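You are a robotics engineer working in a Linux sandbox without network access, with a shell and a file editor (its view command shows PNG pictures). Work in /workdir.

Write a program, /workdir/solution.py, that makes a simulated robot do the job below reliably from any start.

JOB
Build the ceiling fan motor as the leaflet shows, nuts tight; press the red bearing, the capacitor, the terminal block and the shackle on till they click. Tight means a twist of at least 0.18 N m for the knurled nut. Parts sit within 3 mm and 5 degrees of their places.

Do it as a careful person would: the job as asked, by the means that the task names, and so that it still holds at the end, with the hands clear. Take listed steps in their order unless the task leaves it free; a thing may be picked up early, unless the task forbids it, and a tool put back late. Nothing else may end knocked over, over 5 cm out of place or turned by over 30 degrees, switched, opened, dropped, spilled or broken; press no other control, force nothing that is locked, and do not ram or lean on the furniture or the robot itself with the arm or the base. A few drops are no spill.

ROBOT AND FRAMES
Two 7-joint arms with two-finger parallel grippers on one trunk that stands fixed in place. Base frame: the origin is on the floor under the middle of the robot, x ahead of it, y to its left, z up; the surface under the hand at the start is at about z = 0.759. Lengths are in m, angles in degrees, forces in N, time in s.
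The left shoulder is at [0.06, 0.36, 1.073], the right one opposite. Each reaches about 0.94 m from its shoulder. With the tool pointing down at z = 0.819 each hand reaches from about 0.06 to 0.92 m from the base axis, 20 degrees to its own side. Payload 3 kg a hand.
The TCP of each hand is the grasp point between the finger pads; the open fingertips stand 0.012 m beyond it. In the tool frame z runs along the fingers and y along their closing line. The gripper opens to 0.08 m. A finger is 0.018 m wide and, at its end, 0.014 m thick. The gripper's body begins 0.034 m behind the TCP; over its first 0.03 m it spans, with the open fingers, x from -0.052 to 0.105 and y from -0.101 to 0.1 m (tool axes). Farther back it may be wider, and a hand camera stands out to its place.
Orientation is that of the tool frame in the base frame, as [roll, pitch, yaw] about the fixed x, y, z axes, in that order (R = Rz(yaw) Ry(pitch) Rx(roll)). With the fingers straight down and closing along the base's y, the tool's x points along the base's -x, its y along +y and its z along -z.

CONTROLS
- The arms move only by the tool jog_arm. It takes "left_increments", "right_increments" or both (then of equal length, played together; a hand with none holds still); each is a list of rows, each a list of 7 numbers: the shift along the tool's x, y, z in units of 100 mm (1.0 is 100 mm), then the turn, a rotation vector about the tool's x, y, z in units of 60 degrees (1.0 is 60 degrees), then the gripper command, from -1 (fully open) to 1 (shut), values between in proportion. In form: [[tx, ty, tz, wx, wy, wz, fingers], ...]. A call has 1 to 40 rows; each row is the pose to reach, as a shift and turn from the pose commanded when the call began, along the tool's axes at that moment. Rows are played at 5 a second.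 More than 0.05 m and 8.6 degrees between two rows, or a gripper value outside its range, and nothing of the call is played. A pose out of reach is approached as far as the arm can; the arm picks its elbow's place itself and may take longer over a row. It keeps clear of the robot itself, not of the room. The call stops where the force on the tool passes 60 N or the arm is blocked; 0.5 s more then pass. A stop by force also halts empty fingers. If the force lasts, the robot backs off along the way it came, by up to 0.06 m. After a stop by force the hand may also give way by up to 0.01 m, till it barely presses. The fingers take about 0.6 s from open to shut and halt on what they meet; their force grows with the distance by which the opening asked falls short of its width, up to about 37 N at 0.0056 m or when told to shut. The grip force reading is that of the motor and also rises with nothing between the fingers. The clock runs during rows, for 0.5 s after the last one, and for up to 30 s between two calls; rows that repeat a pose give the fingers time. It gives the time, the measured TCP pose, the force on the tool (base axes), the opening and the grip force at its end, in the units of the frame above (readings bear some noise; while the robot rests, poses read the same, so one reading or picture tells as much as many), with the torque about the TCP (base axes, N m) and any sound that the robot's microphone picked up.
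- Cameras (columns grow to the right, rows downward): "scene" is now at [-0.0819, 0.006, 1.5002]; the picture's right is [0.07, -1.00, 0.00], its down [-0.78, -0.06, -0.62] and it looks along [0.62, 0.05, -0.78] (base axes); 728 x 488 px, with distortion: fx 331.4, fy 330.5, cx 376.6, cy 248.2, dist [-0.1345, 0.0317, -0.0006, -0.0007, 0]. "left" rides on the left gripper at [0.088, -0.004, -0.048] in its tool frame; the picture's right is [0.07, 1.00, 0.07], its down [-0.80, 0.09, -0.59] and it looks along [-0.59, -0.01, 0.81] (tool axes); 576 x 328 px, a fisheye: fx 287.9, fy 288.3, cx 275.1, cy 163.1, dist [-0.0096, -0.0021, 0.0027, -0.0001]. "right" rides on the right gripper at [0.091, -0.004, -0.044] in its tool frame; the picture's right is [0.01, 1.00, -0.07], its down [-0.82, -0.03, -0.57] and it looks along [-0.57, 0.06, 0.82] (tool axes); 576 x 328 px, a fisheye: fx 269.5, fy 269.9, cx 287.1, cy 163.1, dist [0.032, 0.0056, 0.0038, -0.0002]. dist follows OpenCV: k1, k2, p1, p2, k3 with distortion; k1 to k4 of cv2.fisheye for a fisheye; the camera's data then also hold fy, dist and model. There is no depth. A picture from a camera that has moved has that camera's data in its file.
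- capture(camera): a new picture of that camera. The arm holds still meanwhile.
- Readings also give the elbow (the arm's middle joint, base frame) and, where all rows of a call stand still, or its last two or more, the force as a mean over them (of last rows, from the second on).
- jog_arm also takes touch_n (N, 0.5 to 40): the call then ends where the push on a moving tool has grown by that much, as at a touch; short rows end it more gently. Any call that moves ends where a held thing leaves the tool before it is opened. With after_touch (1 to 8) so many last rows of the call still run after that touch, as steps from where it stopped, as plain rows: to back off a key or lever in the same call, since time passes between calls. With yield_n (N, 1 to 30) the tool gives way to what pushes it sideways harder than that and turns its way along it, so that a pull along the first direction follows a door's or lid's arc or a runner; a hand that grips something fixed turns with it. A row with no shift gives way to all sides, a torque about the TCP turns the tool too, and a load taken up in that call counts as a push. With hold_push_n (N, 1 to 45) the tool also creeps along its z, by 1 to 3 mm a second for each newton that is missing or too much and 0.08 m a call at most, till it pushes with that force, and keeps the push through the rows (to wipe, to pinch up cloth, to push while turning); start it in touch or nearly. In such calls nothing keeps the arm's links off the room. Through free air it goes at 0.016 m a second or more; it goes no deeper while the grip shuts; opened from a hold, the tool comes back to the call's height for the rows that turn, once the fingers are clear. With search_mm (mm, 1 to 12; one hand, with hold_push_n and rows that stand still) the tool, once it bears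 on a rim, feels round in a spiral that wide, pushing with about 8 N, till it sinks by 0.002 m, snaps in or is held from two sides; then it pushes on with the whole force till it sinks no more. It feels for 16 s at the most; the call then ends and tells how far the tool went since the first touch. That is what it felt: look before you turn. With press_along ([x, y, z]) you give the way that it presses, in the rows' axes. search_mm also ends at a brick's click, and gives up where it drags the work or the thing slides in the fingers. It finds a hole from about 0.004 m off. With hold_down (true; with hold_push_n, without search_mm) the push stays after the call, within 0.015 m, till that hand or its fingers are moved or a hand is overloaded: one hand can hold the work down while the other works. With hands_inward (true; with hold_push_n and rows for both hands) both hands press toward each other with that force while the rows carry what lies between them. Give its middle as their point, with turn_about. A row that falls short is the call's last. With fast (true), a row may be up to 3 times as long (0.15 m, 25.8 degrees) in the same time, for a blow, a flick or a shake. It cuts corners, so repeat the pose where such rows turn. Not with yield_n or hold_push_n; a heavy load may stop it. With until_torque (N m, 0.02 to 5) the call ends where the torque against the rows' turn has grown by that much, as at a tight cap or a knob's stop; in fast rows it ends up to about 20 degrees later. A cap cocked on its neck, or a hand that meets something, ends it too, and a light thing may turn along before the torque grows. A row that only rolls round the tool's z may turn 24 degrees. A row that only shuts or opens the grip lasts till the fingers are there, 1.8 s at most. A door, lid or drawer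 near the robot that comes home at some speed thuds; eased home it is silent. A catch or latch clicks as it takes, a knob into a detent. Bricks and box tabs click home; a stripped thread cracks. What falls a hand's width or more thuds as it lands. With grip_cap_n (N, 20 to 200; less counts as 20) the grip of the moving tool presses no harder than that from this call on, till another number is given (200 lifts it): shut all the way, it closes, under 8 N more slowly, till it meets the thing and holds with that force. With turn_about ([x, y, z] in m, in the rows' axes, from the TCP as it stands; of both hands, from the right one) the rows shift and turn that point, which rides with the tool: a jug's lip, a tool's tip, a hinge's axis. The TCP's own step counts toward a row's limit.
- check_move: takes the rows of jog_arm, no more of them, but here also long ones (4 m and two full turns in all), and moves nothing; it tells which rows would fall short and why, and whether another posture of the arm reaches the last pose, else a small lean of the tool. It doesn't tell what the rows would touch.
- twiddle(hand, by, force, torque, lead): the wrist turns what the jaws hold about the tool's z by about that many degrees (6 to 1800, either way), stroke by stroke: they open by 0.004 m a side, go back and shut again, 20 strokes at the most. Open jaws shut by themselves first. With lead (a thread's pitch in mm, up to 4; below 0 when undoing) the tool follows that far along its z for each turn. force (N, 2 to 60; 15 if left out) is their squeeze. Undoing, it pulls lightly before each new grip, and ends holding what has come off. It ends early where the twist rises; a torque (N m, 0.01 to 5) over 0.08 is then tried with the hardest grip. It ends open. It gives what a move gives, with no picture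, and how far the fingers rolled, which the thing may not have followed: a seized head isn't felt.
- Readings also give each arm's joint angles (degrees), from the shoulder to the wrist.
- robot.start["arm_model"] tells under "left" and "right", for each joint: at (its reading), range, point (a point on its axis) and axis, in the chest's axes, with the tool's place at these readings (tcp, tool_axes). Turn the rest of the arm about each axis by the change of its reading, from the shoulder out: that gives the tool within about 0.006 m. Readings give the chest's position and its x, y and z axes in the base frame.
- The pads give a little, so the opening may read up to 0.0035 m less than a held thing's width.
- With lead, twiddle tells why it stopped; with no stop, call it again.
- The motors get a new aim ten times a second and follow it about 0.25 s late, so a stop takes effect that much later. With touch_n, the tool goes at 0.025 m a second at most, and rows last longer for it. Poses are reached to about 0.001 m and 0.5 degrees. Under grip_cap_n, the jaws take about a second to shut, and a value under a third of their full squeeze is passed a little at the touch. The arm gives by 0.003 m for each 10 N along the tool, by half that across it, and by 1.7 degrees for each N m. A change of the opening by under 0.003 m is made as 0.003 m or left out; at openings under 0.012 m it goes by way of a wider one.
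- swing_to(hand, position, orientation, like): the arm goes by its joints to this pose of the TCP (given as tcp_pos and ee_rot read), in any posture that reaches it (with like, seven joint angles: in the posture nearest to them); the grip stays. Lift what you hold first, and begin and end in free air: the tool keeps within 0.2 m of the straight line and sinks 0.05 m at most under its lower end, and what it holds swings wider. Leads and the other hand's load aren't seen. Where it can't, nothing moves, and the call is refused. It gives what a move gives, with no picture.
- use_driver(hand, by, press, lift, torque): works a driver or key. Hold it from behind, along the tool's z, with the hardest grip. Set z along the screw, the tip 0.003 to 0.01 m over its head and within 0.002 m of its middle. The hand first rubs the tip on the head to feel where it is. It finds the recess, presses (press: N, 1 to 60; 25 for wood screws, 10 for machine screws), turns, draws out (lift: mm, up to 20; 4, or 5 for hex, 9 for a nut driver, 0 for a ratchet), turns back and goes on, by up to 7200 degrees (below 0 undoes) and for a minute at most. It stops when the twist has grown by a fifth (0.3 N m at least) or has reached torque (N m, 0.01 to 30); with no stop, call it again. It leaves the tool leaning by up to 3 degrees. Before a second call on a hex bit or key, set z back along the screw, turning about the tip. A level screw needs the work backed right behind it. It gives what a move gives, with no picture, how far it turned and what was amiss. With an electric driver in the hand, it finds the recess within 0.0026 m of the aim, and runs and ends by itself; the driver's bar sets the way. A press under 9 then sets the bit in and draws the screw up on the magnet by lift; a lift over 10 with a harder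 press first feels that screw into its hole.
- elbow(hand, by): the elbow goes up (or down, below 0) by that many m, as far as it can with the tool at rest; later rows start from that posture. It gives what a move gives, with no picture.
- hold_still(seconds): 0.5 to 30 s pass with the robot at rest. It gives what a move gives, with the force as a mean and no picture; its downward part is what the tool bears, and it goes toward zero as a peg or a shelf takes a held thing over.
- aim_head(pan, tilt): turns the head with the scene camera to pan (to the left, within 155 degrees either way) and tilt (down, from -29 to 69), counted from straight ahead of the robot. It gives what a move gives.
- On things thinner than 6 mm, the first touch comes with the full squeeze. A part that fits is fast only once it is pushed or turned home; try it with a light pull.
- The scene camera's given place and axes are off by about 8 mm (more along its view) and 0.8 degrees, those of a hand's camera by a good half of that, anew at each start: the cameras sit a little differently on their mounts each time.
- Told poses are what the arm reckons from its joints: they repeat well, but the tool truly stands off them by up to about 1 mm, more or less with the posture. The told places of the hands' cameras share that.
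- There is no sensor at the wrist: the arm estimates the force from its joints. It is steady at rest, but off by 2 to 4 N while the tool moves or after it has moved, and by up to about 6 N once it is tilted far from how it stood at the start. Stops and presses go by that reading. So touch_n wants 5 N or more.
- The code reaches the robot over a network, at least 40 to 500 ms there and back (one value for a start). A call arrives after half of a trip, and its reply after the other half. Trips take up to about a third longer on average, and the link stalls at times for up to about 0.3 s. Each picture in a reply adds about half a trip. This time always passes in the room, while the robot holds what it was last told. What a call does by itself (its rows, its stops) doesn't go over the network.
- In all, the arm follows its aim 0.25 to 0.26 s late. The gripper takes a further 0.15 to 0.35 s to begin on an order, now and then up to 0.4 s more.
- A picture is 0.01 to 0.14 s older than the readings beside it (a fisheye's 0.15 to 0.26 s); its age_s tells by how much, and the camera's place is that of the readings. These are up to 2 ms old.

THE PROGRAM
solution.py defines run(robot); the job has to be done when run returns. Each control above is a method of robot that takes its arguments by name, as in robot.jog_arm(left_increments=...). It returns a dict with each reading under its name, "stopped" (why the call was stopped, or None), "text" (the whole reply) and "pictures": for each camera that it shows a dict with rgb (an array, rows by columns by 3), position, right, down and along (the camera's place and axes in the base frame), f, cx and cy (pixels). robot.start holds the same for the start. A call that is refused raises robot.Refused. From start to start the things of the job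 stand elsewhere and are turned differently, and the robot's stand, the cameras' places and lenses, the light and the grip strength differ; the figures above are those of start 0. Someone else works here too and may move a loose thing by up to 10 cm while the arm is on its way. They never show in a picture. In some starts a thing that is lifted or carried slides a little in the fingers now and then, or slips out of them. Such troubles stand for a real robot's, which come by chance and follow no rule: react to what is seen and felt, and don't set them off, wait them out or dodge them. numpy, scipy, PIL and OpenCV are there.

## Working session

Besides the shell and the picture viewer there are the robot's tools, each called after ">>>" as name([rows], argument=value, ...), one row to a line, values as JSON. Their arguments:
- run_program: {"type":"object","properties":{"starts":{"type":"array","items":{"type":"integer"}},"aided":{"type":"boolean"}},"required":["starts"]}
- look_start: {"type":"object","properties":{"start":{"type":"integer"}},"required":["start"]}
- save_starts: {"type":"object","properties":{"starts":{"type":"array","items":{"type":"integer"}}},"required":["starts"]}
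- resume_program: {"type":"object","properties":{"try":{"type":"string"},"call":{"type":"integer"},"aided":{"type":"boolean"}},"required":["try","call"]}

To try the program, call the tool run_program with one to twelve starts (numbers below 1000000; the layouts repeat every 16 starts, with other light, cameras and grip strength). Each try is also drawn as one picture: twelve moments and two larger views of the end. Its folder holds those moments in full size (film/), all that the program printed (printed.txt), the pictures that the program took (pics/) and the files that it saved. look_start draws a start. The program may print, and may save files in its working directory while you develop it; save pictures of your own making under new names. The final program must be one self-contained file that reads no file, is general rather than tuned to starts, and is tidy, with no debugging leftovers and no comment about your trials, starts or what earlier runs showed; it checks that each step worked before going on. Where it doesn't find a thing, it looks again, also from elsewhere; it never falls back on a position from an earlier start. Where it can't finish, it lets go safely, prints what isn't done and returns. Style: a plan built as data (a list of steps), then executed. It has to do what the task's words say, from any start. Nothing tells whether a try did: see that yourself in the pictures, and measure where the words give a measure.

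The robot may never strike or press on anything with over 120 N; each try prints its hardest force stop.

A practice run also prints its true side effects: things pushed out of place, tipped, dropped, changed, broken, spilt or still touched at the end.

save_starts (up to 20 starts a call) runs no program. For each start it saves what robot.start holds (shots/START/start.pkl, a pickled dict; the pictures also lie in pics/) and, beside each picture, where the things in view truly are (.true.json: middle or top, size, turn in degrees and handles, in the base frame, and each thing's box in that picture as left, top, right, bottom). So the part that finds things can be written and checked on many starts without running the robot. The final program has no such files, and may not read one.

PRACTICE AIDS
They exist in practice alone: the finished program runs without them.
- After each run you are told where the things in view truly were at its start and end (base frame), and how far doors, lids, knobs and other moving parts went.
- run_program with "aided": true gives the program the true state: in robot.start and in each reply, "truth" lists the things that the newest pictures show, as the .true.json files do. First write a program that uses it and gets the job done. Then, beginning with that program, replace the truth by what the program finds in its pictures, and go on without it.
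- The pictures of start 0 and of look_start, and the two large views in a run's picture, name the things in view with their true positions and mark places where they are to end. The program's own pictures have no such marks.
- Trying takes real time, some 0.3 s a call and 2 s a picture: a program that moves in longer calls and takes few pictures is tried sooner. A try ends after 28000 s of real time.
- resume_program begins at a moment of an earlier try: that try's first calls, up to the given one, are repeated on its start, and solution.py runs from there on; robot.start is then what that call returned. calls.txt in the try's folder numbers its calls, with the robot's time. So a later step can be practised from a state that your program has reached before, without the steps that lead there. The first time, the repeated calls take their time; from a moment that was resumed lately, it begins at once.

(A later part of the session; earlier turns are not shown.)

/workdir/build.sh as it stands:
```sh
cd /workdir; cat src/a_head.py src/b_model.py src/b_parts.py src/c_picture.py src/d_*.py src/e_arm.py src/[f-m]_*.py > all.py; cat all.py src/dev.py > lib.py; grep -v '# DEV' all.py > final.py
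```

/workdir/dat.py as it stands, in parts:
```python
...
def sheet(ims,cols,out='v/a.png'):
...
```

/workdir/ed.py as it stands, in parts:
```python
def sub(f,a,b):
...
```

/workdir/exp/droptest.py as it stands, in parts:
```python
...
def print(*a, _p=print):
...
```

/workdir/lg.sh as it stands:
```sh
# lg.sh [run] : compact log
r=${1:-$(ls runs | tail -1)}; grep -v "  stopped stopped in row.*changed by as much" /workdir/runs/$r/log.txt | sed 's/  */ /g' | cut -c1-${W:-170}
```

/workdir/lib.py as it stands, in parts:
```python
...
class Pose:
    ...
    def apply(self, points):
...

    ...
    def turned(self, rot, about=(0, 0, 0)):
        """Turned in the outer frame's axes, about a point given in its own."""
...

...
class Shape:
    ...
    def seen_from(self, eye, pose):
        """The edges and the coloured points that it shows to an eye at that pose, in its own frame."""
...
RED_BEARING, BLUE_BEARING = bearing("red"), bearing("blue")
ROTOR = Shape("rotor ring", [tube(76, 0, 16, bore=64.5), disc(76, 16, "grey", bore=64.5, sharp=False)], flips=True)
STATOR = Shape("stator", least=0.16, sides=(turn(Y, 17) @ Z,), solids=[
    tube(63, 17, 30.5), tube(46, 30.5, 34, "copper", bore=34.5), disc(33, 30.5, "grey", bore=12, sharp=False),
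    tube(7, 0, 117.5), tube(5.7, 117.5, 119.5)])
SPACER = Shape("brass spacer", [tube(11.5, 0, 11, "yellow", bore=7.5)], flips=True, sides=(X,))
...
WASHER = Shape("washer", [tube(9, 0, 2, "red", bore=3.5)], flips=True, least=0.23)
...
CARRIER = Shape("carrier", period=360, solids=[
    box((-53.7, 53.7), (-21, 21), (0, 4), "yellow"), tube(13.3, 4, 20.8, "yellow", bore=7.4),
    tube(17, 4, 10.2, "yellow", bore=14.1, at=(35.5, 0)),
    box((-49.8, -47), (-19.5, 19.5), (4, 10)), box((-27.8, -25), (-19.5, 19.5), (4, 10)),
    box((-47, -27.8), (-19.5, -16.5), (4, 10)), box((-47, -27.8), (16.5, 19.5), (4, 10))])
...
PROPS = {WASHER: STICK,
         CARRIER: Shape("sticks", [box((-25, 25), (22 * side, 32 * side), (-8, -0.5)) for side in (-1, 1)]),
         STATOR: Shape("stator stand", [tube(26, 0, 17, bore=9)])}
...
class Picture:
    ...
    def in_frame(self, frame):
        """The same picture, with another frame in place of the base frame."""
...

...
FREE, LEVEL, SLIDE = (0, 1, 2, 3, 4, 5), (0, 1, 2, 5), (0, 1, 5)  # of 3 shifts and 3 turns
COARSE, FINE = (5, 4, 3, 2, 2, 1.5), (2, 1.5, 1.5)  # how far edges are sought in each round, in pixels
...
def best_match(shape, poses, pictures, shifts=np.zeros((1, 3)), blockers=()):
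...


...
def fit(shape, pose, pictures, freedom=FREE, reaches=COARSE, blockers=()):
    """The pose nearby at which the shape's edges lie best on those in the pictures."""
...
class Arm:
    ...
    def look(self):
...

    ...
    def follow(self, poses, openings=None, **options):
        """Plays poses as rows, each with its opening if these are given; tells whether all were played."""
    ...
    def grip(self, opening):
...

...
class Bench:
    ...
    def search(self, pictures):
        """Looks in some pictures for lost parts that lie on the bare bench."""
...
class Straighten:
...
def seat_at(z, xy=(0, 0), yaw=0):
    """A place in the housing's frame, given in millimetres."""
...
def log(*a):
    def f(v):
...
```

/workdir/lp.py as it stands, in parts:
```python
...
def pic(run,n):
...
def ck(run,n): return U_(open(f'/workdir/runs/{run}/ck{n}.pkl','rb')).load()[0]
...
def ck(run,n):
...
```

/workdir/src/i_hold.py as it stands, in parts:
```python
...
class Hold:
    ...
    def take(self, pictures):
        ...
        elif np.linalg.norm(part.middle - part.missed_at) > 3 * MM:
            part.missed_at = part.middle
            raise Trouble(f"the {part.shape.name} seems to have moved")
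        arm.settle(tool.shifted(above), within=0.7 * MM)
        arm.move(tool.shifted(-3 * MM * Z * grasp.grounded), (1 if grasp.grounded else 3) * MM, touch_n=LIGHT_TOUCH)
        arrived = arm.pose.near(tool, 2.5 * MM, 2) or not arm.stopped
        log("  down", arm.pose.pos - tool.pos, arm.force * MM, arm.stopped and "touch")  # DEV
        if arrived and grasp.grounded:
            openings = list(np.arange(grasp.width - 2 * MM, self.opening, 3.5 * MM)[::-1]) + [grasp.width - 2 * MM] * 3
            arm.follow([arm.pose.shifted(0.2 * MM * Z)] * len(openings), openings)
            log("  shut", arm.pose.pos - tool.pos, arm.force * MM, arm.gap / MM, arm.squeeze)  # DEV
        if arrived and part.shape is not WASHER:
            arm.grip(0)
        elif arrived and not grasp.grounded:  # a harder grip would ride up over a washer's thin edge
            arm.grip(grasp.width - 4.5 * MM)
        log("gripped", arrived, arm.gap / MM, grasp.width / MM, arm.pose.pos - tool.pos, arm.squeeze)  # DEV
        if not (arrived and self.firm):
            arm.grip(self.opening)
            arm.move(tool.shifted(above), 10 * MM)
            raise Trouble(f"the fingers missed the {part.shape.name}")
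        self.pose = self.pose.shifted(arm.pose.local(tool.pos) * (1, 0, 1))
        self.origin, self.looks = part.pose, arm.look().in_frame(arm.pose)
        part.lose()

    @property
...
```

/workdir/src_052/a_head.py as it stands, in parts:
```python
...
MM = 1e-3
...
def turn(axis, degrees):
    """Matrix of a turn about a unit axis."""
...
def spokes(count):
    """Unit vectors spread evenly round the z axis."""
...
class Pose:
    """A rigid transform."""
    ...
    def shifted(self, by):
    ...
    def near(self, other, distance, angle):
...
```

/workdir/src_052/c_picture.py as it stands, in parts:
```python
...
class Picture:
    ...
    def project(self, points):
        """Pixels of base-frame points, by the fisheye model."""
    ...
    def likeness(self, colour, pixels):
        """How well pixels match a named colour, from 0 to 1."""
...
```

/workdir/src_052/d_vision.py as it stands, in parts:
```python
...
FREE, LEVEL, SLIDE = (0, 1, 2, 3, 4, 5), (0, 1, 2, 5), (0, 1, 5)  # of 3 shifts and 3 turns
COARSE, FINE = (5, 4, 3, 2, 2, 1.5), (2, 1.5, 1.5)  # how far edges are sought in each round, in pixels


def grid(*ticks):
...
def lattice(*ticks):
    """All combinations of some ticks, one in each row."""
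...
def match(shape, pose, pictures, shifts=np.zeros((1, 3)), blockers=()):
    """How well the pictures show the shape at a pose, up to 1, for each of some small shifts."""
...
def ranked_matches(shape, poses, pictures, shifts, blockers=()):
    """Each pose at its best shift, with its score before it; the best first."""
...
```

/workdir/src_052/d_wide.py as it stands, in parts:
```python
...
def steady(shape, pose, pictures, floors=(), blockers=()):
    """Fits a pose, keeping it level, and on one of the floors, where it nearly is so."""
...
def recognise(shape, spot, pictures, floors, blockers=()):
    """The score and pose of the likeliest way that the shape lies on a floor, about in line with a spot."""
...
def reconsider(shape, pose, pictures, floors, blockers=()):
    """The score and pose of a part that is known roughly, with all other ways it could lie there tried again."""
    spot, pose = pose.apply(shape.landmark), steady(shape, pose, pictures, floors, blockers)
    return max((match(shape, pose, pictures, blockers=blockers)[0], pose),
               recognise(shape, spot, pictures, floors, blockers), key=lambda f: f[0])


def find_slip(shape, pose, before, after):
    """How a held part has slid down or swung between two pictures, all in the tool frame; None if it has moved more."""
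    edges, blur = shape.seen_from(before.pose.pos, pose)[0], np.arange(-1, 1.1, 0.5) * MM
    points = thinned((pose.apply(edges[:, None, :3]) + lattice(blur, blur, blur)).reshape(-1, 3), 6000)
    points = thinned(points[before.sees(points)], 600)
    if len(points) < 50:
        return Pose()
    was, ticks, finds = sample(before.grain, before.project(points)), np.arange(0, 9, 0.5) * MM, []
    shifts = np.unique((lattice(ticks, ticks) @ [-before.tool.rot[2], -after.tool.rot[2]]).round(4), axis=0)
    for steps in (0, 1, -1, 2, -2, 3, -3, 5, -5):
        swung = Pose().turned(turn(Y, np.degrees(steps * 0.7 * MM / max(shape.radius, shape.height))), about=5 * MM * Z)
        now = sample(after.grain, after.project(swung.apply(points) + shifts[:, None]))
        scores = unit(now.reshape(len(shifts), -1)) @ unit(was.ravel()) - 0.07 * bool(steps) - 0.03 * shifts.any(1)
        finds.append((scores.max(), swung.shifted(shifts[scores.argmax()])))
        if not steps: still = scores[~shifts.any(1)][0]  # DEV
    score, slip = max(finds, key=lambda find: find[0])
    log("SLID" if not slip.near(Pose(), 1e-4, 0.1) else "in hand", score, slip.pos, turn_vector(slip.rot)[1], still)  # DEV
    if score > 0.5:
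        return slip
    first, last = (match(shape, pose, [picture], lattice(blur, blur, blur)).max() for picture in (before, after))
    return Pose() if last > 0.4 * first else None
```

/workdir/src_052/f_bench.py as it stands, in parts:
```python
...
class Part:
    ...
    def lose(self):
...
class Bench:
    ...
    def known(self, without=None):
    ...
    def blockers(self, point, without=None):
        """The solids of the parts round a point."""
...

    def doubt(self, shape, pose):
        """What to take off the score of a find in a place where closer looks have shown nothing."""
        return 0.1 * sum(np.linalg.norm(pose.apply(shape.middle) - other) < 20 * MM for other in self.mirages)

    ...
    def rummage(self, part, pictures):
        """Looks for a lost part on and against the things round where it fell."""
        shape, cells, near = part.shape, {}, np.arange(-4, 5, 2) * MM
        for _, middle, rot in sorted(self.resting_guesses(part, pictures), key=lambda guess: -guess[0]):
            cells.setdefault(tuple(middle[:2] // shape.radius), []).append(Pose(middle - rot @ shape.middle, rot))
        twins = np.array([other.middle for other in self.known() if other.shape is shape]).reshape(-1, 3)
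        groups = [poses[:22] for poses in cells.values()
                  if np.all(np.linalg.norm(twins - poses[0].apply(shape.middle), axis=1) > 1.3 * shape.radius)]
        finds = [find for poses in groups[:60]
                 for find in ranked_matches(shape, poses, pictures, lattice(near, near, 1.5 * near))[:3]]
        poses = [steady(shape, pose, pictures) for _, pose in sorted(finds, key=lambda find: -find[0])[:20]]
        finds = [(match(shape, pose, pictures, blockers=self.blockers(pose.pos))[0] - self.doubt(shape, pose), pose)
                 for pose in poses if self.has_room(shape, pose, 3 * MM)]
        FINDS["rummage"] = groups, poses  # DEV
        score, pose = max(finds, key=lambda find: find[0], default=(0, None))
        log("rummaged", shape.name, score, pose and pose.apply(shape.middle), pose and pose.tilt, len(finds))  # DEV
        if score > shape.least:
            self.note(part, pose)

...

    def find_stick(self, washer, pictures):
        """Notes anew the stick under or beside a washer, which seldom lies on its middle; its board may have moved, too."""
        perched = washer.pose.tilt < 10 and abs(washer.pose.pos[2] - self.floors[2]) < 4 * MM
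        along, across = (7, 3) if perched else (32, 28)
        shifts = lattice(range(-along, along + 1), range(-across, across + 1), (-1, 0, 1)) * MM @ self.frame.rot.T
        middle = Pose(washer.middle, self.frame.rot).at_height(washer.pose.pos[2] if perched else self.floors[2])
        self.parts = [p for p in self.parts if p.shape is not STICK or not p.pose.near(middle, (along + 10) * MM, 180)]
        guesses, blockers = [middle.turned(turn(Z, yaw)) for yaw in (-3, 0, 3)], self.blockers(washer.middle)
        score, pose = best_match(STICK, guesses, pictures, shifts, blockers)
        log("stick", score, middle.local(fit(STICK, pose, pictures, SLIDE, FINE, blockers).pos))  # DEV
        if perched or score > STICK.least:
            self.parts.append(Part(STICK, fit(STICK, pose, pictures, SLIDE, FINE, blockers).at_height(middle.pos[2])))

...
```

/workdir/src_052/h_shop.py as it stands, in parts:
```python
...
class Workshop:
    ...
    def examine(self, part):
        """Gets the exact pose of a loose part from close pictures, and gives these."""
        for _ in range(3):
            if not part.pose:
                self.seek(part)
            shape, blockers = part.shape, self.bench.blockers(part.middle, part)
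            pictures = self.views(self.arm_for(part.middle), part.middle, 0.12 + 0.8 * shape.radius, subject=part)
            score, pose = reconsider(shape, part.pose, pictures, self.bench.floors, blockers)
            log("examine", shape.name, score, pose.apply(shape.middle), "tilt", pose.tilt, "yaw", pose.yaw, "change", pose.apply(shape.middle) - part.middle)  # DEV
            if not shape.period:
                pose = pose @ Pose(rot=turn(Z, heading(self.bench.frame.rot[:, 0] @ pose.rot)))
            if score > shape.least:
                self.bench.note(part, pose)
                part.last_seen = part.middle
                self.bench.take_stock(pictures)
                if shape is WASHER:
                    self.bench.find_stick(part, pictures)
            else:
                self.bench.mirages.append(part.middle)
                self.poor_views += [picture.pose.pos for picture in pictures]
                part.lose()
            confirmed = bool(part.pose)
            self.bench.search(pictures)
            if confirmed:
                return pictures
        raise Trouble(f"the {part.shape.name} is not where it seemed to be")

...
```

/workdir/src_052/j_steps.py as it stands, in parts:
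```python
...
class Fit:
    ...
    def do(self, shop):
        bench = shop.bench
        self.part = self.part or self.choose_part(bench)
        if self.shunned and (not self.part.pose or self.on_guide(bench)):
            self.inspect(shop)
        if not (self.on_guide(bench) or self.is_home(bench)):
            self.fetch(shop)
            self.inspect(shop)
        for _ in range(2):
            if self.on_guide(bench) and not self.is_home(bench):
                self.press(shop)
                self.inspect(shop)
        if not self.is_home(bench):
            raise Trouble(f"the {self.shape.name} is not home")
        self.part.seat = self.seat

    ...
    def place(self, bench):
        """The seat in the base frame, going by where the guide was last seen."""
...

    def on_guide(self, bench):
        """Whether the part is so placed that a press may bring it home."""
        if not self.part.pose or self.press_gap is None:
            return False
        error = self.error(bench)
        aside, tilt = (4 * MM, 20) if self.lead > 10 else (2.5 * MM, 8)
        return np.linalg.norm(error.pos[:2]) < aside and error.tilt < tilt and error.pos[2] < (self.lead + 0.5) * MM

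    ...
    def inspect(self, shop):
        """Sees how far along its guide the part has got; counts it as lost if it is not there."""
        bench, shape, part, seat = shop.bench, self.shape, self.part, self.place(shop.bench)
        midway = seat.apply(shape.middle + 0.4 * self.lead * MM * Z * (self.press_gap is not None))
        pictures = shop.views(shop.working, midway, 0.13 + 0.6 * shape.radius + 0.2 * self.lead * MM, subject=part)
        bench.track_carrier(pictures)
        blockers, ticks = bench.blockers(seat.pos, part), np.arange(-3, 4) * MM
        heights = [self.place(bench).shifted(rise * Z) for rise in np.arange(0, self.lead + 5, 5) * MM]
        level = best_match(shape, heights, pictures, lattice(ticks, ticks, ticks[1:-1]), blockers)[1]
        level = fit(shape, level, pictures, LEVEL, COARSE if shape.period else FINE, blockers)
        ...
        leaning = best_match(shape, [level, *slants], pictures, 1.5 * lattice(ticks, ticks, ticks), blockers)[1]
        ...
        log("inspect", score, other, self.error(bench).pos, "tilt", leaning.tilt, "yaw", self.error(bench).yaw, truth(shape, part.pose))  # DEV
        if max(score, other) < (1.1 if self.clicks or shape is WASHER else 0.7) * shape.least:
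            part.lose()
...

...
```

```bash
cd /workdir && cat lp.py; cat > t101.py <<'E'
from lp import *
import sys
ims=[]
for n in [99,100,101,102]:
    im=pic('052_start106',n).rgb[140:328,170:400]
    ims.append(cv2.putText(cv2.resize(im,None,fx=2,fy=2,interpolation=cv2.INTER_CUBIC),str(n),(5,20),0,.6,(255,255,0),1))
for n in [103,104,106,107]:
    im=pic('052_start106',n).rgb[70:258,170:400]
    ims.append(cv2.putText(cv2.resize(im,None,fx=2,fy=2,interpolation=cv2.INTER_CUBIC),str(n),(5,20),0,.6,(255,255,0),1))
sheet(ims,4)
E
python t101.py
```

```text
from dat import *
def pic(run,n):
    d,e,t,gap,w,side,call,j=pickle.load(open(f'/workdir/runs/{run}/p/{n}.pkl','rb')); d['rgb']=cv2.imdecode(np.frombuffer(j,np.uint8),1)
    p=Picture(d,Pose(*e),Pose(*t),gap,w); p.side=side; p.call=call; return p
def ck(run,n): return U_(open(f'/workdir/runs/{run}/ck{n}.pkl','rb')).load()[0]
_ck=ck
def ck(run,n):
    s=_ck(run,n)
    if not hasattr(s.bench,'furniture'): s.bench.furniture=old_furniture(run)
    return s
```

View /workdir/v/a.png

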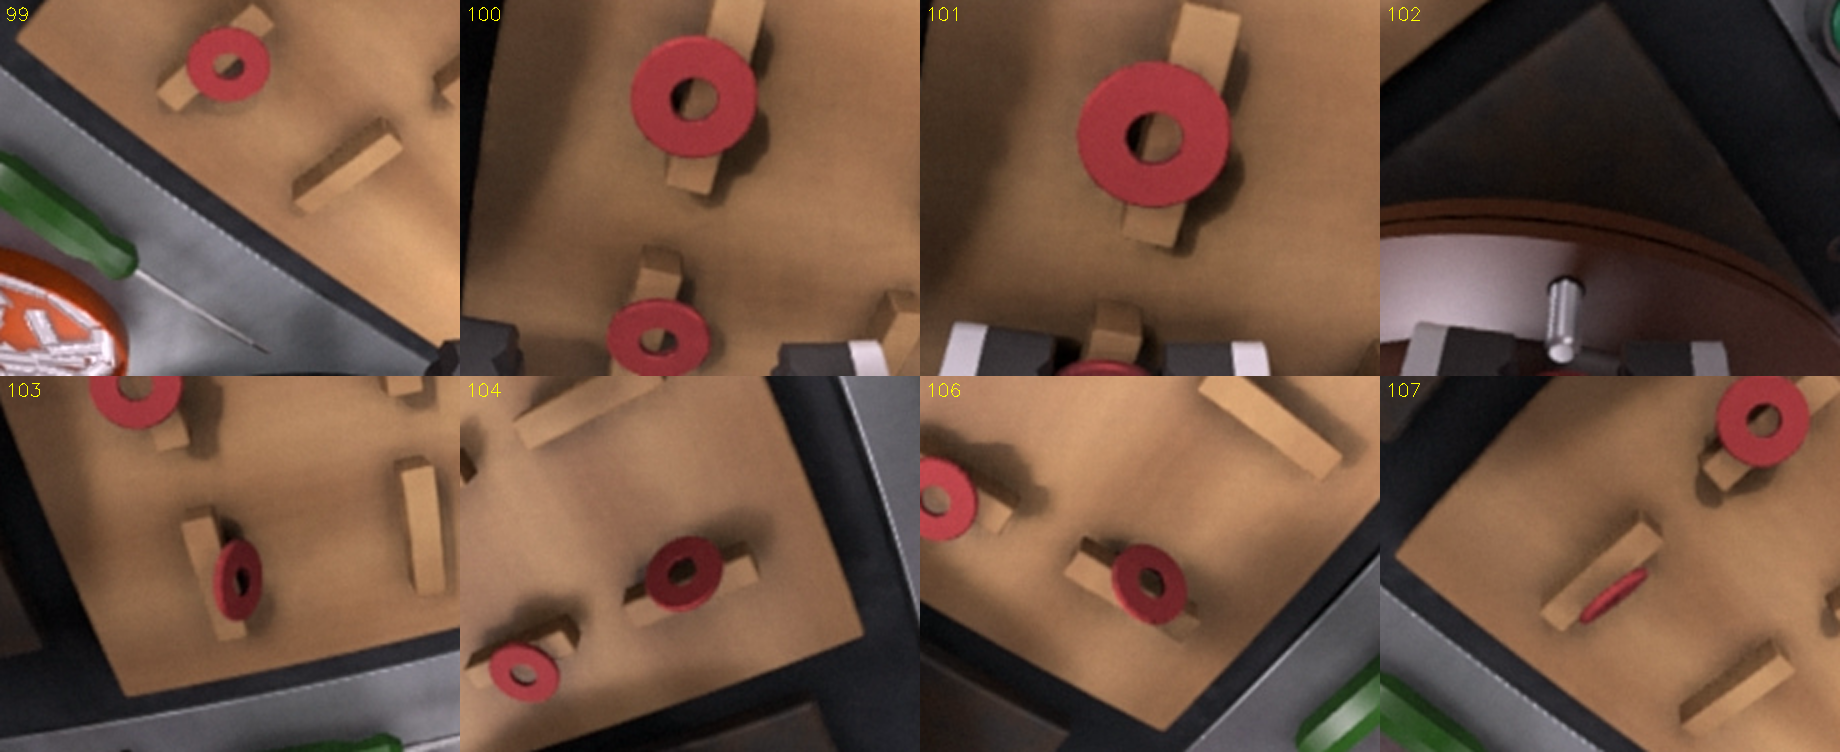

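```bash
cd /workdir && for r in runs/04[58]_* runs/05[02]_*; do awk '/==== done 3 /{f=1;next} /==== done 4 /{f=0} f' $r/log.txt | grep -E "inspect" | awk '{printf "%s ", $5}'; done; echo; cat runs/04[58]_*/log.txt runs/05[02]_*/log.txt | grep "examine stator" | awk '{print $6}' | sort -n | tr '\n' ' '; echo; grep -h " shut " -A1 runs/04[58]_*/log.txt runs/05[012]_*/log.txt | grep gripped | sed 's/  */ /g' | cut -c1-80; sed -n '/class Part/,/class Bench/p' src/f_bench.py | tail -62; cat > t102.py <<'E'
from lp import *
for run,ns,c in [('052_start109',(56,57),3)]:
    s=ck(run,c); b=s.bench
    pose=b.housing.pose@seat_at(-23.4)
    for n in ns:
        p=pic(run,n)
        e,pa=STATOR.seen_from(p.pose.pos,pose)
        print(n,{c:round(float(p.likeness(c,p.project(pose.apply(q))).mean()),2) for c,q in pa.items()})
E
python t102.py; grep -n "copper\|brown" src/c_picture.py
```

```text
0.42 0.60 0.52 0.41 0.39 0.57 0.38 0.44 0.44 0.49 0.51 0.51 0.56 0.13 0.48 0.16 0.46 0.44 0.50 0.41 0.52 0.50 0.45 0.46 0.54 0.45 0.41 0.16 0.51 0.48 0.49 0.51 0.46 0.46 0.50 0.18 0.46 0.51 0.43 0.52 0.47 0.48 0.50 0.51 0.54 0.45 0.48 0.46 0.16 0.48 0.50 
0.13 0.14 0.16 0.16 0.16 0.17 0.17 0.17 0.17 0.17 0.17 0.26 0.29 0.29 0.30 0.31 0.32 0.33 0.33 0.33 0.34 0.34 0.34 0.34 0.35 0.35 0.35 0.36 0.36 0.37 0.38 0.39 0.39 0.39 0.39 0.39 0.40 0.40 0.40 0.41 0.41 0.41 0.41 0.42 0.42 0.42 0.42 0.43 0.43 0.43 0.43 0.43 0.44 0.44 0.44 0.44 0.44 0.44 0.45 0.45 0.45 0.47 0.48 0.50 
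 504 762 p115 gripped True 15.50 18.00 (0.0 0.3 0.2) 41.50
 625 938 p140 gripped True 17.20 18.00 (0.3 0.2 0.6) 16.50
 657 990 p144 gripped True 15.80 18.00 (0.1 -0.3 0.7) 15.20
 686 1036 p150 gripped True 17.20 18.00 (-0.3 0.1 -0.1) 17.10
 825 1413 p141 gripped True 15.60 18.00 (-0.3 -0.3 0.4) 37.90
 850 1463 p145 gripped True 16.90 18.00 (0.1 -0.3 -1.3) 20.30
 554 909 p123 gripped True 15.40 18.00 (0.9 0.1 0.8) 30.10
 583 958 p129 gripped True 16.90 18.00 (-0.0 -0.0 -0.1) 18.70
 660 1061 p145 gripped True 16.00 18.00 (0.4 0.4 1.1) 30.30
 492 920 p99 gripped True 16.80 18.00 (-0.1 -0.3 0.4) 17.90
1133 1922 p201 gripped True 31.00 31.00 (-0.5 0.4 -3.2) 60.60
 537 877 p120 gripped True 15.90 18.00 (0.6 -1.8 -1.6) 0.10
 553 905 p123 gripped True 16.60 18.00 (0.2 -0.1 1.3) 3.30
 571 935 p126 gripped True 16.30 18.00 (-1.0 0.1 1.4) 4.40
    missed_at: where the look before a grip did not show it; if it is found there again, that look was misled.
    heavy: whether it has proved too heavy to be held out level.
    """
    shape: Shape
    pose: Pose = None
    seat: Pose = None
    last_seen: np.ndarray = None
    missed_at: np.ndarray = np.inf
    heavy: bool = False

    @property
    def middle(self):
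        return self.pose.apply(self.shape.middle)

    def lose(self):
        self.pose, self.last_seen = None, self.middle if self.last_seen is None else self.last_seen


class Relief:
    """The heights of the furniture and of some parts on it, on a millimetre grid."""
    CORNER, SIZE = np.array([-500, -800]), np.array([1100, 1600])

    def __init__(self, frame, furniture, parts, floor=TABLE):
        self.frame = frame
        self.heights = np.full(self.SIZE, floor, np.float32)
        self.taken = np.zeros(self.SIZE, np.uint8)
        for xs, ys, top in furniture:
            self.heights[slice(*xs - self.CORNER[0]), slice(*ys - self.CORNER[1])] = max(top, floor)
        for part in parts:
            cells, z = self.cells(part.pose.apply(part.shape.fine_skin))
            np.maximum.at(self.heights.ravel(), cells, np.float32(z))
            self.taken.flat[cells] = part.shape in (HOUSING, *KIT)
        self._grown = {}

    def cells(self, points):
        """Flat grid indices and heights of base-frame points."""
        local = self.frame.local(points) / MM
        index = np.clip(np.rint(local[..., :2]).astype(int) - self.CORNER, 0, self.SIZE - 1)
        return index[..., 0] * self.SIZE[1] + index[..., 1], local[..., 2]

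    def depth(self, points, margin=1):
        """How far each point lies under the tallest thing within margin millimetres of it."""
        if margin not in self._grown:
            ticks = np.arange(-margin, margin + 1)
            self._grown[margin] = cv2.dilate(self.heights, np.uint8(np.hypot(ticks, ticks[:, None]) < margin + 0.5))
        cells, z = self.cells(points)
        return (self._grown[margin].ravel()[cells] - z) * MM

    def vacant(self, points):
        """Which points lie over the bare bench, clear of every part."""
        taken = cv2.morphologyEx(self.taken, cv2.MORPH_CLOSE, cv2.getStructuringElement(cv2.MORPH_ELLIPSE, (17, 17)))
        return ((taken == 0) & (self.heights < RAISED + 2)).ravel()[self.cells(points)[0]]


@lru_cache(maxsize=2)
def joined(seated):
    """One shape for several shapes at their seats, and another for those of their solids that are off the axis."""
    solids = [solid.moved(seat) for shape, seat in seated for solid in shape.solids]
    return Shape("motor", solids), Shape("studs", [s for s in solids if np.linalg.norm(s.pose.pos[:2]) > 50 * MM])


class Bench:
56 {'copper': 0.26, 'grey': 0.29}
57 {'copper': 0.17, 'grey': 0.32}
7:    "brown": (8, 28, (0.2, 0.35, 2, 3), ANY),
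8:    "copper": (25, 24, (0.55, 0.7, 2, 3), ANY),
```

```bash
cd /workdir && grep -h "found stator" runs/04[1-8]_*/log.txt runs/05[02]_*/log.txt | sed 's/.*tilt //' | tr -d ',' | awk '{m=0;s=0;for(i=2;i<=NF;i++){v=$i;gsub(/[\[\]]/,"",v); v+=0; if(v>m){s=m;m=v}else if(v>s)s=v}; printf "%s:%.2f/%.2f\n",$1,m,s}' | sort -t: -k2 | tr '\n' ' '; echo; grep -H "stator" runs/04[58]_*/log.txt runs/050_*/log.txt | grep -E "rummaged|TROUBLE|missing" | sed 's/  */ /g' | cut -c6-170; grep -n "least" src/b_*.py | cut -c1-150; echo; for s in "red bearing" "rotor ring" "brass spacer" "blue bearing" "upper cover" washer nut collar carrier "terminal block" capacitor shackle; do echo -n "$s: "; cat runs/04[58]_*/log.txt runs/05[02]_*/log.txt | grep "examine $s" | sed "s/.*examine $s //" | awk '{print $1}' | sort -n | awk '{a[NR]=$1} END{for(i=1;i<=8;i++) printf "%s ",a[i]; print "med",a[int(NR/2)],NR}'; done
```

```text
0.00:0.22/0.08 0.00:0.27/0.04 0.00:0.27/0.04 0.00:0.27/0.05 0.00:0.27/0.05 0.00:0.27/0.07 0.00:0.27/0.08 0.00:0.28/0.05 0.00:0.28/0.06 0.00:0.29/0.04 0.00:0.29/0.04 0.00:0.29/0.05 0.00:0.29/0.06 0.00:0.29/0.08 0.00:0.30/0.05 0.00:0.30/0.05 0.00:0.30/0.06 0.00:0.30/0.07 0.00:0.30/0.09 0.00:0.31/0.05 0.00:0.31/0.06 0.00:0.31/0.07 0.00:0.31/0.07 0.00:0.31/0.10 0.00:0.31/0.12 0.00:0.32/0.05 0.00:0.32/0.06 0.00:0.32/0.07 0.00:0.32/0.08 0.00:0.32/0.09 0.00:0.32/0.09 0.00:0.33/0.03 0.00:0.33/0.04 0.00:0.33/0.05 0.00:0.33/0.05 0.00:0.33/0.06 0.00:0.33/0.06 0.00:0.33/0.06 0.00:0.33/0.07 0.00:0.33/0.07 0.00:0.33/0.10 0.00:0.33/0.13 0.00:0.34/0.04 0.00:0.34/0.06 0.00:0.34/0.08 0.00:0.35/0.06 0.00:0.35/0.06 0.00:0.35/0.06 0.00:0.35/0.07 0.00:0.35/0.07 0.00:0.35/0.08 0.00:0.35/0.09 0.00:0.35/0.10 0.00:0.35/0.11 0.00:0.36/0.04 0.00:0.36/0.04 0.00:0.36/0.04 0.00:0.36/0.05 0.00:0.36/0.05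 0.00:0.36/0.07 0.00:0.37/0.04 0.00:0.37/0.05 0.00:0.37/0.06 0.00:0.37/0.06 0.00:0.37/0.07 0.00:0.38/0.05 0.00:0.38/0.07 0.00:0.38/0.07 0.00:0.39/0.04 0.00:0.39/0.08 0.00:0.39/0.08 0.00:0.40/0.06 0.00:0.40/0.06 0.00:0.40/0.06 0.00:0.42/0.06 0.00:0.43/0.05 0.00:0.47/0.05 0.00:0.48/0.05 
045_start61/log.txt: 246 374 p56 TROUBLE stand the stator in the bearing the stator has shifted in the fingers ['attempt', 'do', 'fetch', 'move', 'insert', 'check']
048_start69/log.txt: 229 313 p54 TROUBLE stand the stator in the bearing the right arm did not get through (stopped in row 4 (right hand): the held thing left the to
048_start69/log.txt: 251 348 p61 rummaged stator 0.43 (676.1 -454.6 819.6) 0.00 20
048_start70/log.txt: 235 328 p55 TROUBLE stand the stator in the bearing the right arm did not get through (stopped in row 8 (right hand): the held thing left the to
048_start70/log.txt: 257 360 p62 rummaged stator 0.40 (573.9 -273.6 825.4) 7.47 19
050_start89/log.txt: 241 417 p55 TROUBLE stand the stator in the bearing the right arm did not get through (stopped in row 5 (right hand): the held thing left the to
050_start89/log.txt: 263 457 p62 rummaged stator 0.42 (583.2 -402.4 837.0) 0.00 20
050_start96/log.txt: 262 405 p59 TROUBLE stand the stator in the bearing the right arm did not get through (stopped in row 15 (right hand): the held thing left the t
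src/b_model.py:126:    least: the lowest match with the pictures that counts as seeing it.
src/b_model.py:134:    least: float = 0.28
src/b_parts.py:10:    return Shape(f"{colour} bearing", [tube(17.5, 0, 10, bore=7.4), *seals], flips=True, sides=(X,), least=0.33)
src/b_parts.py:13:HOUSING = Shape("lower housing", period=90, least=0.2, solids=[
src/b_parts.py:19:STATOR = Shape("stator", least=0.16, sides=(turn(Y, 17) @ Z,), solids=[
src/b_parts.py:28:WASHER = Shape("washer", [tube(9, 0, 2, "red", bore=3.5)], flips=True, least=0.23)
src/b_parts.py:40:CAPACITOR = Shape("capacitor", least=0.23, sides=(X, -Z), solids=[
src/b_parts.py:48:HANDLE = Shape("screwdriver handle", [tube(7, 0, 52, "green")], least=0.18)
src/b_parts.py:49:STICK = Shape("stick", [box((-15, 15), (-3.4, 3.4), (-8, -0.2))], period=180, least=0.09)

red bearing: 0.03 0.04 0.05 0.06 0.07 0.14 0.57 0.59 med 0.70 60
rotor ring: 0.52 0.56 0.60 0.60 0.60 0.61 0.61 0.64 med 0.68 56
brass spacer: 0.01 0.01 0.01 0.52 0.56 0.57 0.57 0.59 med 0.68 51
blue bearing: 0.62 0.63 0.63 0.65 0.65 0.66 0.66 0.67 med 0.74 46
upper cover: 0.21 0.42 0.44 0.44 0.49 0.51 0.51 0.52 med 0.61 50
washer: 0.02 0.02 0.03 0.03 0.04 0.04 0.05 0.05 med 0.63 238
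nut: 0.04 0.05 0.06 0.19 0.22 0.23 0.24 0.25 med 0.50 180
collar: 0.32 0.33 0.33 0.41 0.48 0.49 0.53 0.55 med 0.65 46
carrier: 0.50 0.50 0.53 0.61 0.61 0.62 0.62 0.62 med 0.65 39
terminal block: 0.03 0.31 0.50 0.53 0.56 0.56 0.57 0.57 med 0.65 52
capacitor: 0.41 0.42 0.44 0.46 0.48 0.48 0.48 0.51 med 0.58 85
shackle: 0.04 0.11 0.12 0.38 0.40 0.42 0.43 0.43 med 0.51 92
```

```bash
cd /workdir && cat > e6.py <<'E'
from ed import *
sub('src/j_steps.py','''        if self.shunned and (not self.part.pose or self.on_guide(bench)):''','''        if self.shunned and (self.lost_here(bench) or self.on_guide(bench)):''')
sub('src/j_steps.py','''    def on_guide(self, bench):
''','''    def lost_here(self, bench):
        """Whether the part was lost over its seat."""
        return not self.part.pose and np.linalg.norm((self.part.last_seen - self.place(bench).pos)[:2]) < 40 * MM

    def on_guide(self, bench):
''')
sub('src/j_steps.py','''        if max(score, other) < (1.1 if self.clicks or shape is WASHER else 0.7) * shape.least:''','''        if max(score, other) < max(CHANCE, (1.1 if self.clicks or shape is WASHER else 0.7) * shape.least):''')
sub('src/h_shop.py','''            if score > shape.least:
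                self.bench.note''','''            if score > max(CHANCE, shape.least):
                self.bench.note''')
sub('src/d_vision.py','''  # how far edges are sought in each round, in pixels
''','''  # how far edges are sought in each round, in pixels
CHANCE = 0.2  # in close pictures, any part may match other things this well
''')
sub('src/d_wide.py','''last > 0.4 * first''','''last >= 0.4 * first''')
sub('src/d_wide.py','''    return max((match(shape, pose, pictures, blockers=blockers)[0], pose),
               recognise(shape, spot, pictures, floors, blockers), key=lambda f: f[0])
''','''    finds = [(match(shape, pose, pictures, blockers=blockers)[0], pose), recognise(shape, spot, pictures, floors, blockers)]
    if shape is WASHER and max(score for score, _ in finds) < 2 * shape.least:  # it may lean steeply against its stick
        ticks, middle = np.arange(-8, 9, 2) * MM, np.array([*spot[:2], floors[-1]])
        slants = [Pose(middle, turn(axis, tilt)) for tilt in (35, 50, 65, 80) for axis in spokes(tilt // 3)]
        poses = [steady(shape, pose, pictures) for _, pose in ranked_matches(shape, slants, pictures, lattice(*3 * [ticks]))[:4]]
        finds += [(0.85 * match(shape, pose, pictures)[0], pose) for pose in poses]
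    return max(finds, key=lambda find: find[0])
''')
sub('src/i_hold.py','''            openings = list(np.arange(grasp.width - 2 * MM, self.opening, 3.5 * MM)[::-1]) + [grasp.width - 2 * MM] * 3
            arm.follow([arm.pose.shifted(0.2 * MM * Z)] * len(openings), openings)
            log("  shut", arm.pose.pos - tool.pos, arm.force * MM, arm.gap / MM, arm.squeeze)  # DEV
''','''            self.pinch()
''')
sub('src/i_hold.py','''        if not (arrived and self.firm):
            arm.grip(self.opening)
''','''        if not (arrived and self.firm):
            if arm.gap < grasp.width / 3:
                shop.bench.disbelieve(part)
            arm.grip(self.opening)
''')
sub('src/i_hold.py','''        self.origin, self.looks = part.pose, arm.look().in_frame(arm.pose)
        part.lose()
''','''        self.origin, self.looks = shop.bench.perch(part), arm.look().in_frame(arm.pose)
        part.lose()

    def pinch(self):
        """Shuts the fingers in small steps just clear of the board, no farther than is needed to hold the part."""
        arm, clear = self.arm, self.arm.pose.shifted(0.2 * MM * Z)
        for last in self.grasp.width - np.array([2, 3.5, 5]) * MM:
            openings = [*np.arange(last, self.opening, 3.5 * MM)[::-1], last, last, last]
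            arm.follow([clear] * len(openings), openings)
            log("  shut", arm.force * MM, arm.gap / MM, arm.squeeze)  # DEV
            if arm.squeeze > 10:
                return
''')
sub('src/h_shop.py','''                self.bench.mirages.append(part.middle)
                self.poor_views += [picture.pose.pos for picture in pictures]
                part.lose()
''','''                self.bench.disbelieve(part)
                self.poor_views += [picture.pose.pos for picture in pictures]
''')
sub('src/f_bench.py','''    def doubt(self, shape, pose):
''','''    def disbelieve(self, part):
        """Counts a part as lost that is not where it seemed to be."""
        self.mirages.append(part.middle)
        part.lose()

    def doubt(self, shape, pose):
''')
sub('src/f_bench.py','''    def find_stick(self, washer, pictures):
''','''    def perch(self, part):
        """Where to put a part back: on the middle of its stick or stand if it lies on one, else as it lies."""
        props = [p.pose.pos for p in self.known() if p.shape is PROPS.get(part.shape) and p.pose.near(part.pose, 9 * MM, 180)]
        return Pose(props[0], part.pose.rot) if props and part.pose.tilt < 10 else part.pose

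    def find_stick(self, washer, pictures):
''')
sub('src/m_plan.py','tries=8','tries=12')
E
PYTHONPATH=. python e6.py && ./build.sh; cat > t103.py <<'E'
from lp import *
import time
run='052_start106'
s=ck(run,9); b=s.bench
for ns,pos in [((103,104),(484.4,236.7,784.5)),((106,107),(485.3,236.7,781.5)),((109,110),(485.4,239.4,785.8)),((111,112),(483.4,231.4,771.2)),((113,114),(491.1,233.5,772.5)),((121,122),(485,239,786))]:
    ps=[pic(run,n) for n in ns]; t=time.time()
    p0=Pose(np.array(pos)*MM)
    w=[p for p in b.known() if p.shape is WASHER]; w=min(w,key=lambda p:np.linalg.norm(p.middle-p0.pos))
    sc,p=reconsider(WASHER,p0,ps,b.floors,b.blockers(p0.pos,w))
    print(ns,round(sc,2),(p.apply(WASHER.middle)/MM).round(1),round(p.tilt),round(time.time()-t,1))
E
OMP_NUM_THREADS=1 python t103.py; grep -n "def near" -A4 src/a_head.py; for r in runs/04[58]_* runs/05[02]_*; do grep -h "inspect" $r/log.txt | awk -v r=$r '{m=($5>$6)?$5:$6; if(m>0.17&&m<0.26) print r,$1,$5,$6}'; done
```

```text
(103, 104) 0.37 [484.6 235.  778.5] 18 0.2
(106, 107) 0.24 [485.5 239.5 785.7] 31 0.1
(109, 110) 0.28 [485.1 238.3 783.9] 0 0.1
(111, 112) 0.26 [491.1 233.5 772.5] 28 0.1
(113, 114) 0.24 [485.4 238.8 784.4] 43 0.1
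(121, 122) 0.65 [487.8 248.4 777.6] 0 0.2
103:    def near(self, other, distance, angle):
104-        return bool(np.all(np.less_equal(self.offset(other), (distance, angle))))
105-
106-    @property
107-    def axis(self):
runs/045_start57 553 0.14 0.21
runs/045_start61 533 0.13 0.20
runs/050_start91 1097 0.06 0.20
runs/050_start96 268 0.18 0.19
runs/052_start103 283 0.25 0.23
runs/052_start109 251 0.16 0.18Traceback (most recent call last):
  File "/workdir/e6.py", line 2, in <module>
    sub('src/j_steps.py','''        if self.shunned and (not self.part.pose or self.on_guide(bench)):''','''        if self.shunned and (self.lost_here(bench) or self.on_guide(bench)):''')
    ~~~^^^^^^^^^^^^^^^^^^^^^^^^^^^^^^^^^^^^^^^^^^^^^^^^^^^^^^^^^^^^^^^^^^^^^^^^^^^^^^^^^^^^^^^^^^^^^^^^^^^^^^^^^^^^^^^^^^^^^^^^^^^^^^^^^^^^^^^^^^^^^^^^^^^^^^^^^^^^^^^^^^^^^^^^^^^^^^^^^^^^^
  File "/workdir/ed.py", line 2, in sub
    f='/workdir/src/'+f+'.py'; s=open(f).read(); assert s.count(a)==1,(f,a,s.count(a)); open(f,'w').write(s.replace(a,b,1))
                                 ~~~~^^^
FileNotFoundError: [Errno 2] No such file or directory: '/workdir/src/src/j_steps.py.py'
```

```bash
cd /workdir && sed -i "s#'src/\([a-z_]*\)\.py'#'\1'#" e6.py && PYTHONPATH=. python e6.py && ./build.sh; OMP_NUM_THREADS=1 python t103.py; sh lg.sh 052_start103 | awk '$1>=270 && $1<=290' | cut -c1-140; for st in 2 3 5 6 7 8 9 10 11 12 13 14 15 17 18 19 20 22; do echo -n "$st: "; for r in runs/04[58]_* runs/05[02]_*; do awk -v s=$st '/inspect/{m=($5>$6)?$5:$6} $0~"==== done "s" "{print m}' $r/log.txt; done | sort -n | head -6 | tr '\n' ' '; echo; done
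```

```text
(103, 104) 0.53 [485.5 238.7 784.7] 62 0.6
(106, 107) 0.47 [485.3 239.4 786. ] 65 0.5
(109, 110) 0.54 [485.4 238.9 785. ] 63 0.6
(111, 112) 0.48 [485.6 238.8 784.6] 67 0.5
(113, 114) 0.49 [485.4 239.5 785. ] 63 0.5
(121, 122) 0.65 [487.8 248.4 777.6] 0 0.2
 273 384 p63 lower 7 (0.5 0.0 0.2) F (-1.1 1.1 0.7) 
 273 384 p63 at (0.5 0.0 0.2)
 274 385 p63 unload (-1.1 1.0 0.7) (450.4 -50.4 849.7)
 283 396 p65 inspect 0.25 0.23 (0.6 0.0 0.0) tilt 5.17 yaw -0.07 
 283 396 p65 motor 0.51 0.17 (449.8 -50.2 801.0) -2.71
 283 396 p65 guide stator (0.0 0.1 0.0) -0.07
 283 396 p65 ==== done 5 slide on the brass spacer q [[40, -8, 2, 152, -23, 28, 64], [-4, -8, -2, 139, 0, 49, -6]]
 289 404 p67 examine blue bearing 0.75 (435.0 -269.6 764.0) tilt 0.00 yaw 1.87 change (-0.2 0.4 -0.0)
 289 404 p67 plan blue bearing right cost 3.93 pitch 15.00 open 52.00 yaws -312.40 -312.71 tilts 15.00 15.00 rise 32.00 base 2.25 sweep 0.00
2: 0.46 0.63 0.64 0.65 0.67 0.69 
3: 0.75 0.77 0.77 0.78 0.79 0.79 
5: 0.25 0.26 0.26 0.28 0.29 0.31 
6: 0.45 0.47 0.47 0.48 0.49 0.49 
7: 0.33 0.34 0.34 0.37 0.40 0.41 
8: 0.41 0.43 0.44 0.45 0.46 0.47 
9: 0.47 0.48 0.52 0.53 0.54 0.54 
10: 0.42 0.44 0.45 0.46 0.46 0.47 
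11: 0.41 0.45 0.47 0.48 0.49 0.49 
12: 0.43 0.44 0.44 0.45 0.46 0.47 
13: 0.42 0.45 0.49 0.49 0.50 0.52 
14: 0.47 0.49 0.49 0.51 0.52 0.55 
15: 0.41 0.44 0.46 0.47 0.48 0.49 
17: 0.40 0.41 0.41 0.42 0.43 0.43 
18: 0.37 0.49 0.51 0.52 0.52 0.53 
19: 0.41 0.42 0.43 0.43 0.44 0.46 
20: 0.30 0.36 0.38 0.39 0.40 0.43 
22: 0.42 0.42 0.42 0.43 0.44 0.45 
```

```bash
cd /workdir && for st in 1 2 3 4 5 6 7 8 9 10 11 12 13 14 16 17 18 19 21; do echo -n "step $((st+1)): "; for r in runs/04[1358]_* runs/05[02]_*; do awk -v s=$st '$0~"==== done "s" "{f=1;n=0;next} /==== done/{if(f){for(i=1;i<n;i++)print a[i]; n=0}; f=0} f&&/inspect/{a[++n]=($5>$6)?$5:$6} END{if(f)for(i=1;i<=n;i++)print a[i]}' $r/log.txt 2>/dev/null; done | sort -n | awk '$1<0.4' | tr '\n' ' '; echo; done; cat > t104.py <<'E'
from lp import *
import glob,re
# score of each part at its seat in the pictures taken before it was fitted
steps={5:(SPACER,7,4),6:(BLUE_BEARING,18,5),3:(ROTOR,-7,2),4:(STATOR,-23.4,3),18:(CARRIER,54,17)}
t=np.arange(-3,4)*MM
for st,(shape,z,prev) in steps.items():
    out=[]
    for r in sorted(glob.glob('runs/052_*')):
        run=r[5:]; m=re.search(r'p(\d+) +==== done %d '%prev,open(r+'/log.txt').read())
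        if not m: continue
        n=int(m.group(1)); ps=[pic(run,n-1),pic(run,n)]; b=ck(run,prev).bench
        seat=b.housing.pose@seat_at(z,yaw=-90); bl=b.blockers(seat.pos)
        lead={5:89,6:78,3:7,4:15.4,18:42}[st]
        sc,p=best_match(shape,[seat.shifted(h*MM*Z) for h in np.arange(0,lead+5,5)],ps,lattice(t,t,t[1:-1]),bl)
        p=fit(shape,p,ps,LEVEL,FINE,bl)
        sl=[p.turned(turn(a,min(11,np.degrees(4*MM/shape.radius))),shape.middle) for a in spokes(8)]
        q=fit(shape,best_match(shape,[p,*sl],ps,1.5*lattice(t,t,t),bl)[1],ps,FREE,COARSE,bl)
        out.append(round(float(max(match(shape,x,ps,blockers=bl)[0] for x in (p,q))),2))
    print(shape.name,sorted(out))
E
OMP_NUM_THREADS=1 python t104.py
```

```text
step 2: 0.08 0.11 0.13 0.21 0.21 0.22 0.23 0.23 0.23 0.23 0.24 0.24 0.24 0.24 0.24 0.24 0.25 0.26 0.31 
step 3: 0.09 0.09 0.09 0.09 0.11 
step 4: 0.12 0.13 0.15 0.16 0.17 0.18 0.19 
step 5: 0.02 0.03 0.03 0.39 
step 6: 0.03 0.04 0.36 
step 7: 0.28 0.28 0.30 
step 8: 0.07 0.17 0.20 
step 9: 0.04 0.06 0.07 0.08 0.08 0.13 
step 10: 0.15 
step 11: 0.08 0.08 0.09 0.10 0.10 0.10 0.10 0.11 0.12 0.12 0.12 0.12 0.12 0.13 0.17 0.21 
step 12: 0.03 0.03 0.04 0.04 0.04 0.04 0.06 0.07 
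step 13: 0.02 0.02 0.02 0.03 0.04 0.05 
step 14: 0.03 0.03 0.04 0.06 0.07 
step 15: 0.04 0.07 
step 17: 0.05 0.08 0.09 0.12 
step 18: 0.02 0.05 
step 19: 0.13 0.14 0.20 0.22 0.23 0.24 0.37 
step 20: 0.03 0.03 0.03 0.03 0.04 0.04 0.04 0.04 0.05 0.06 0.06 0.06 0.07 0.17 
step 22: 0.01 0.02 0.02 0.03 
brass spacer [0.02, 0.02, 0.02, 0.04, 0.04, 0.04, 0.04, 0.05, 0.05, 0.05, 0.07]
blue bearing [0.02, 0.03, 0.03, 0.03, 0.03, 0.04, 0.04, 0.04, 0.04, 0.04, 0.05]
rotor ring [0.06, 0.06, 0.06, 0.07, 0.07, 0.07, 0.08, 0.08, 0.08, 0.09, 0.09, 0.1]
stator [0.11, 0.13, 0.14, 0.14, 0.14, 0.14, 0.15, 0.15, 0.16, 0.16, 0.16, 0.18]
carrier [0.02, 0.02, 0.02, 0.03, 0.03, 0.03, 0.03, 0.04, 0.04, 0.05]
```

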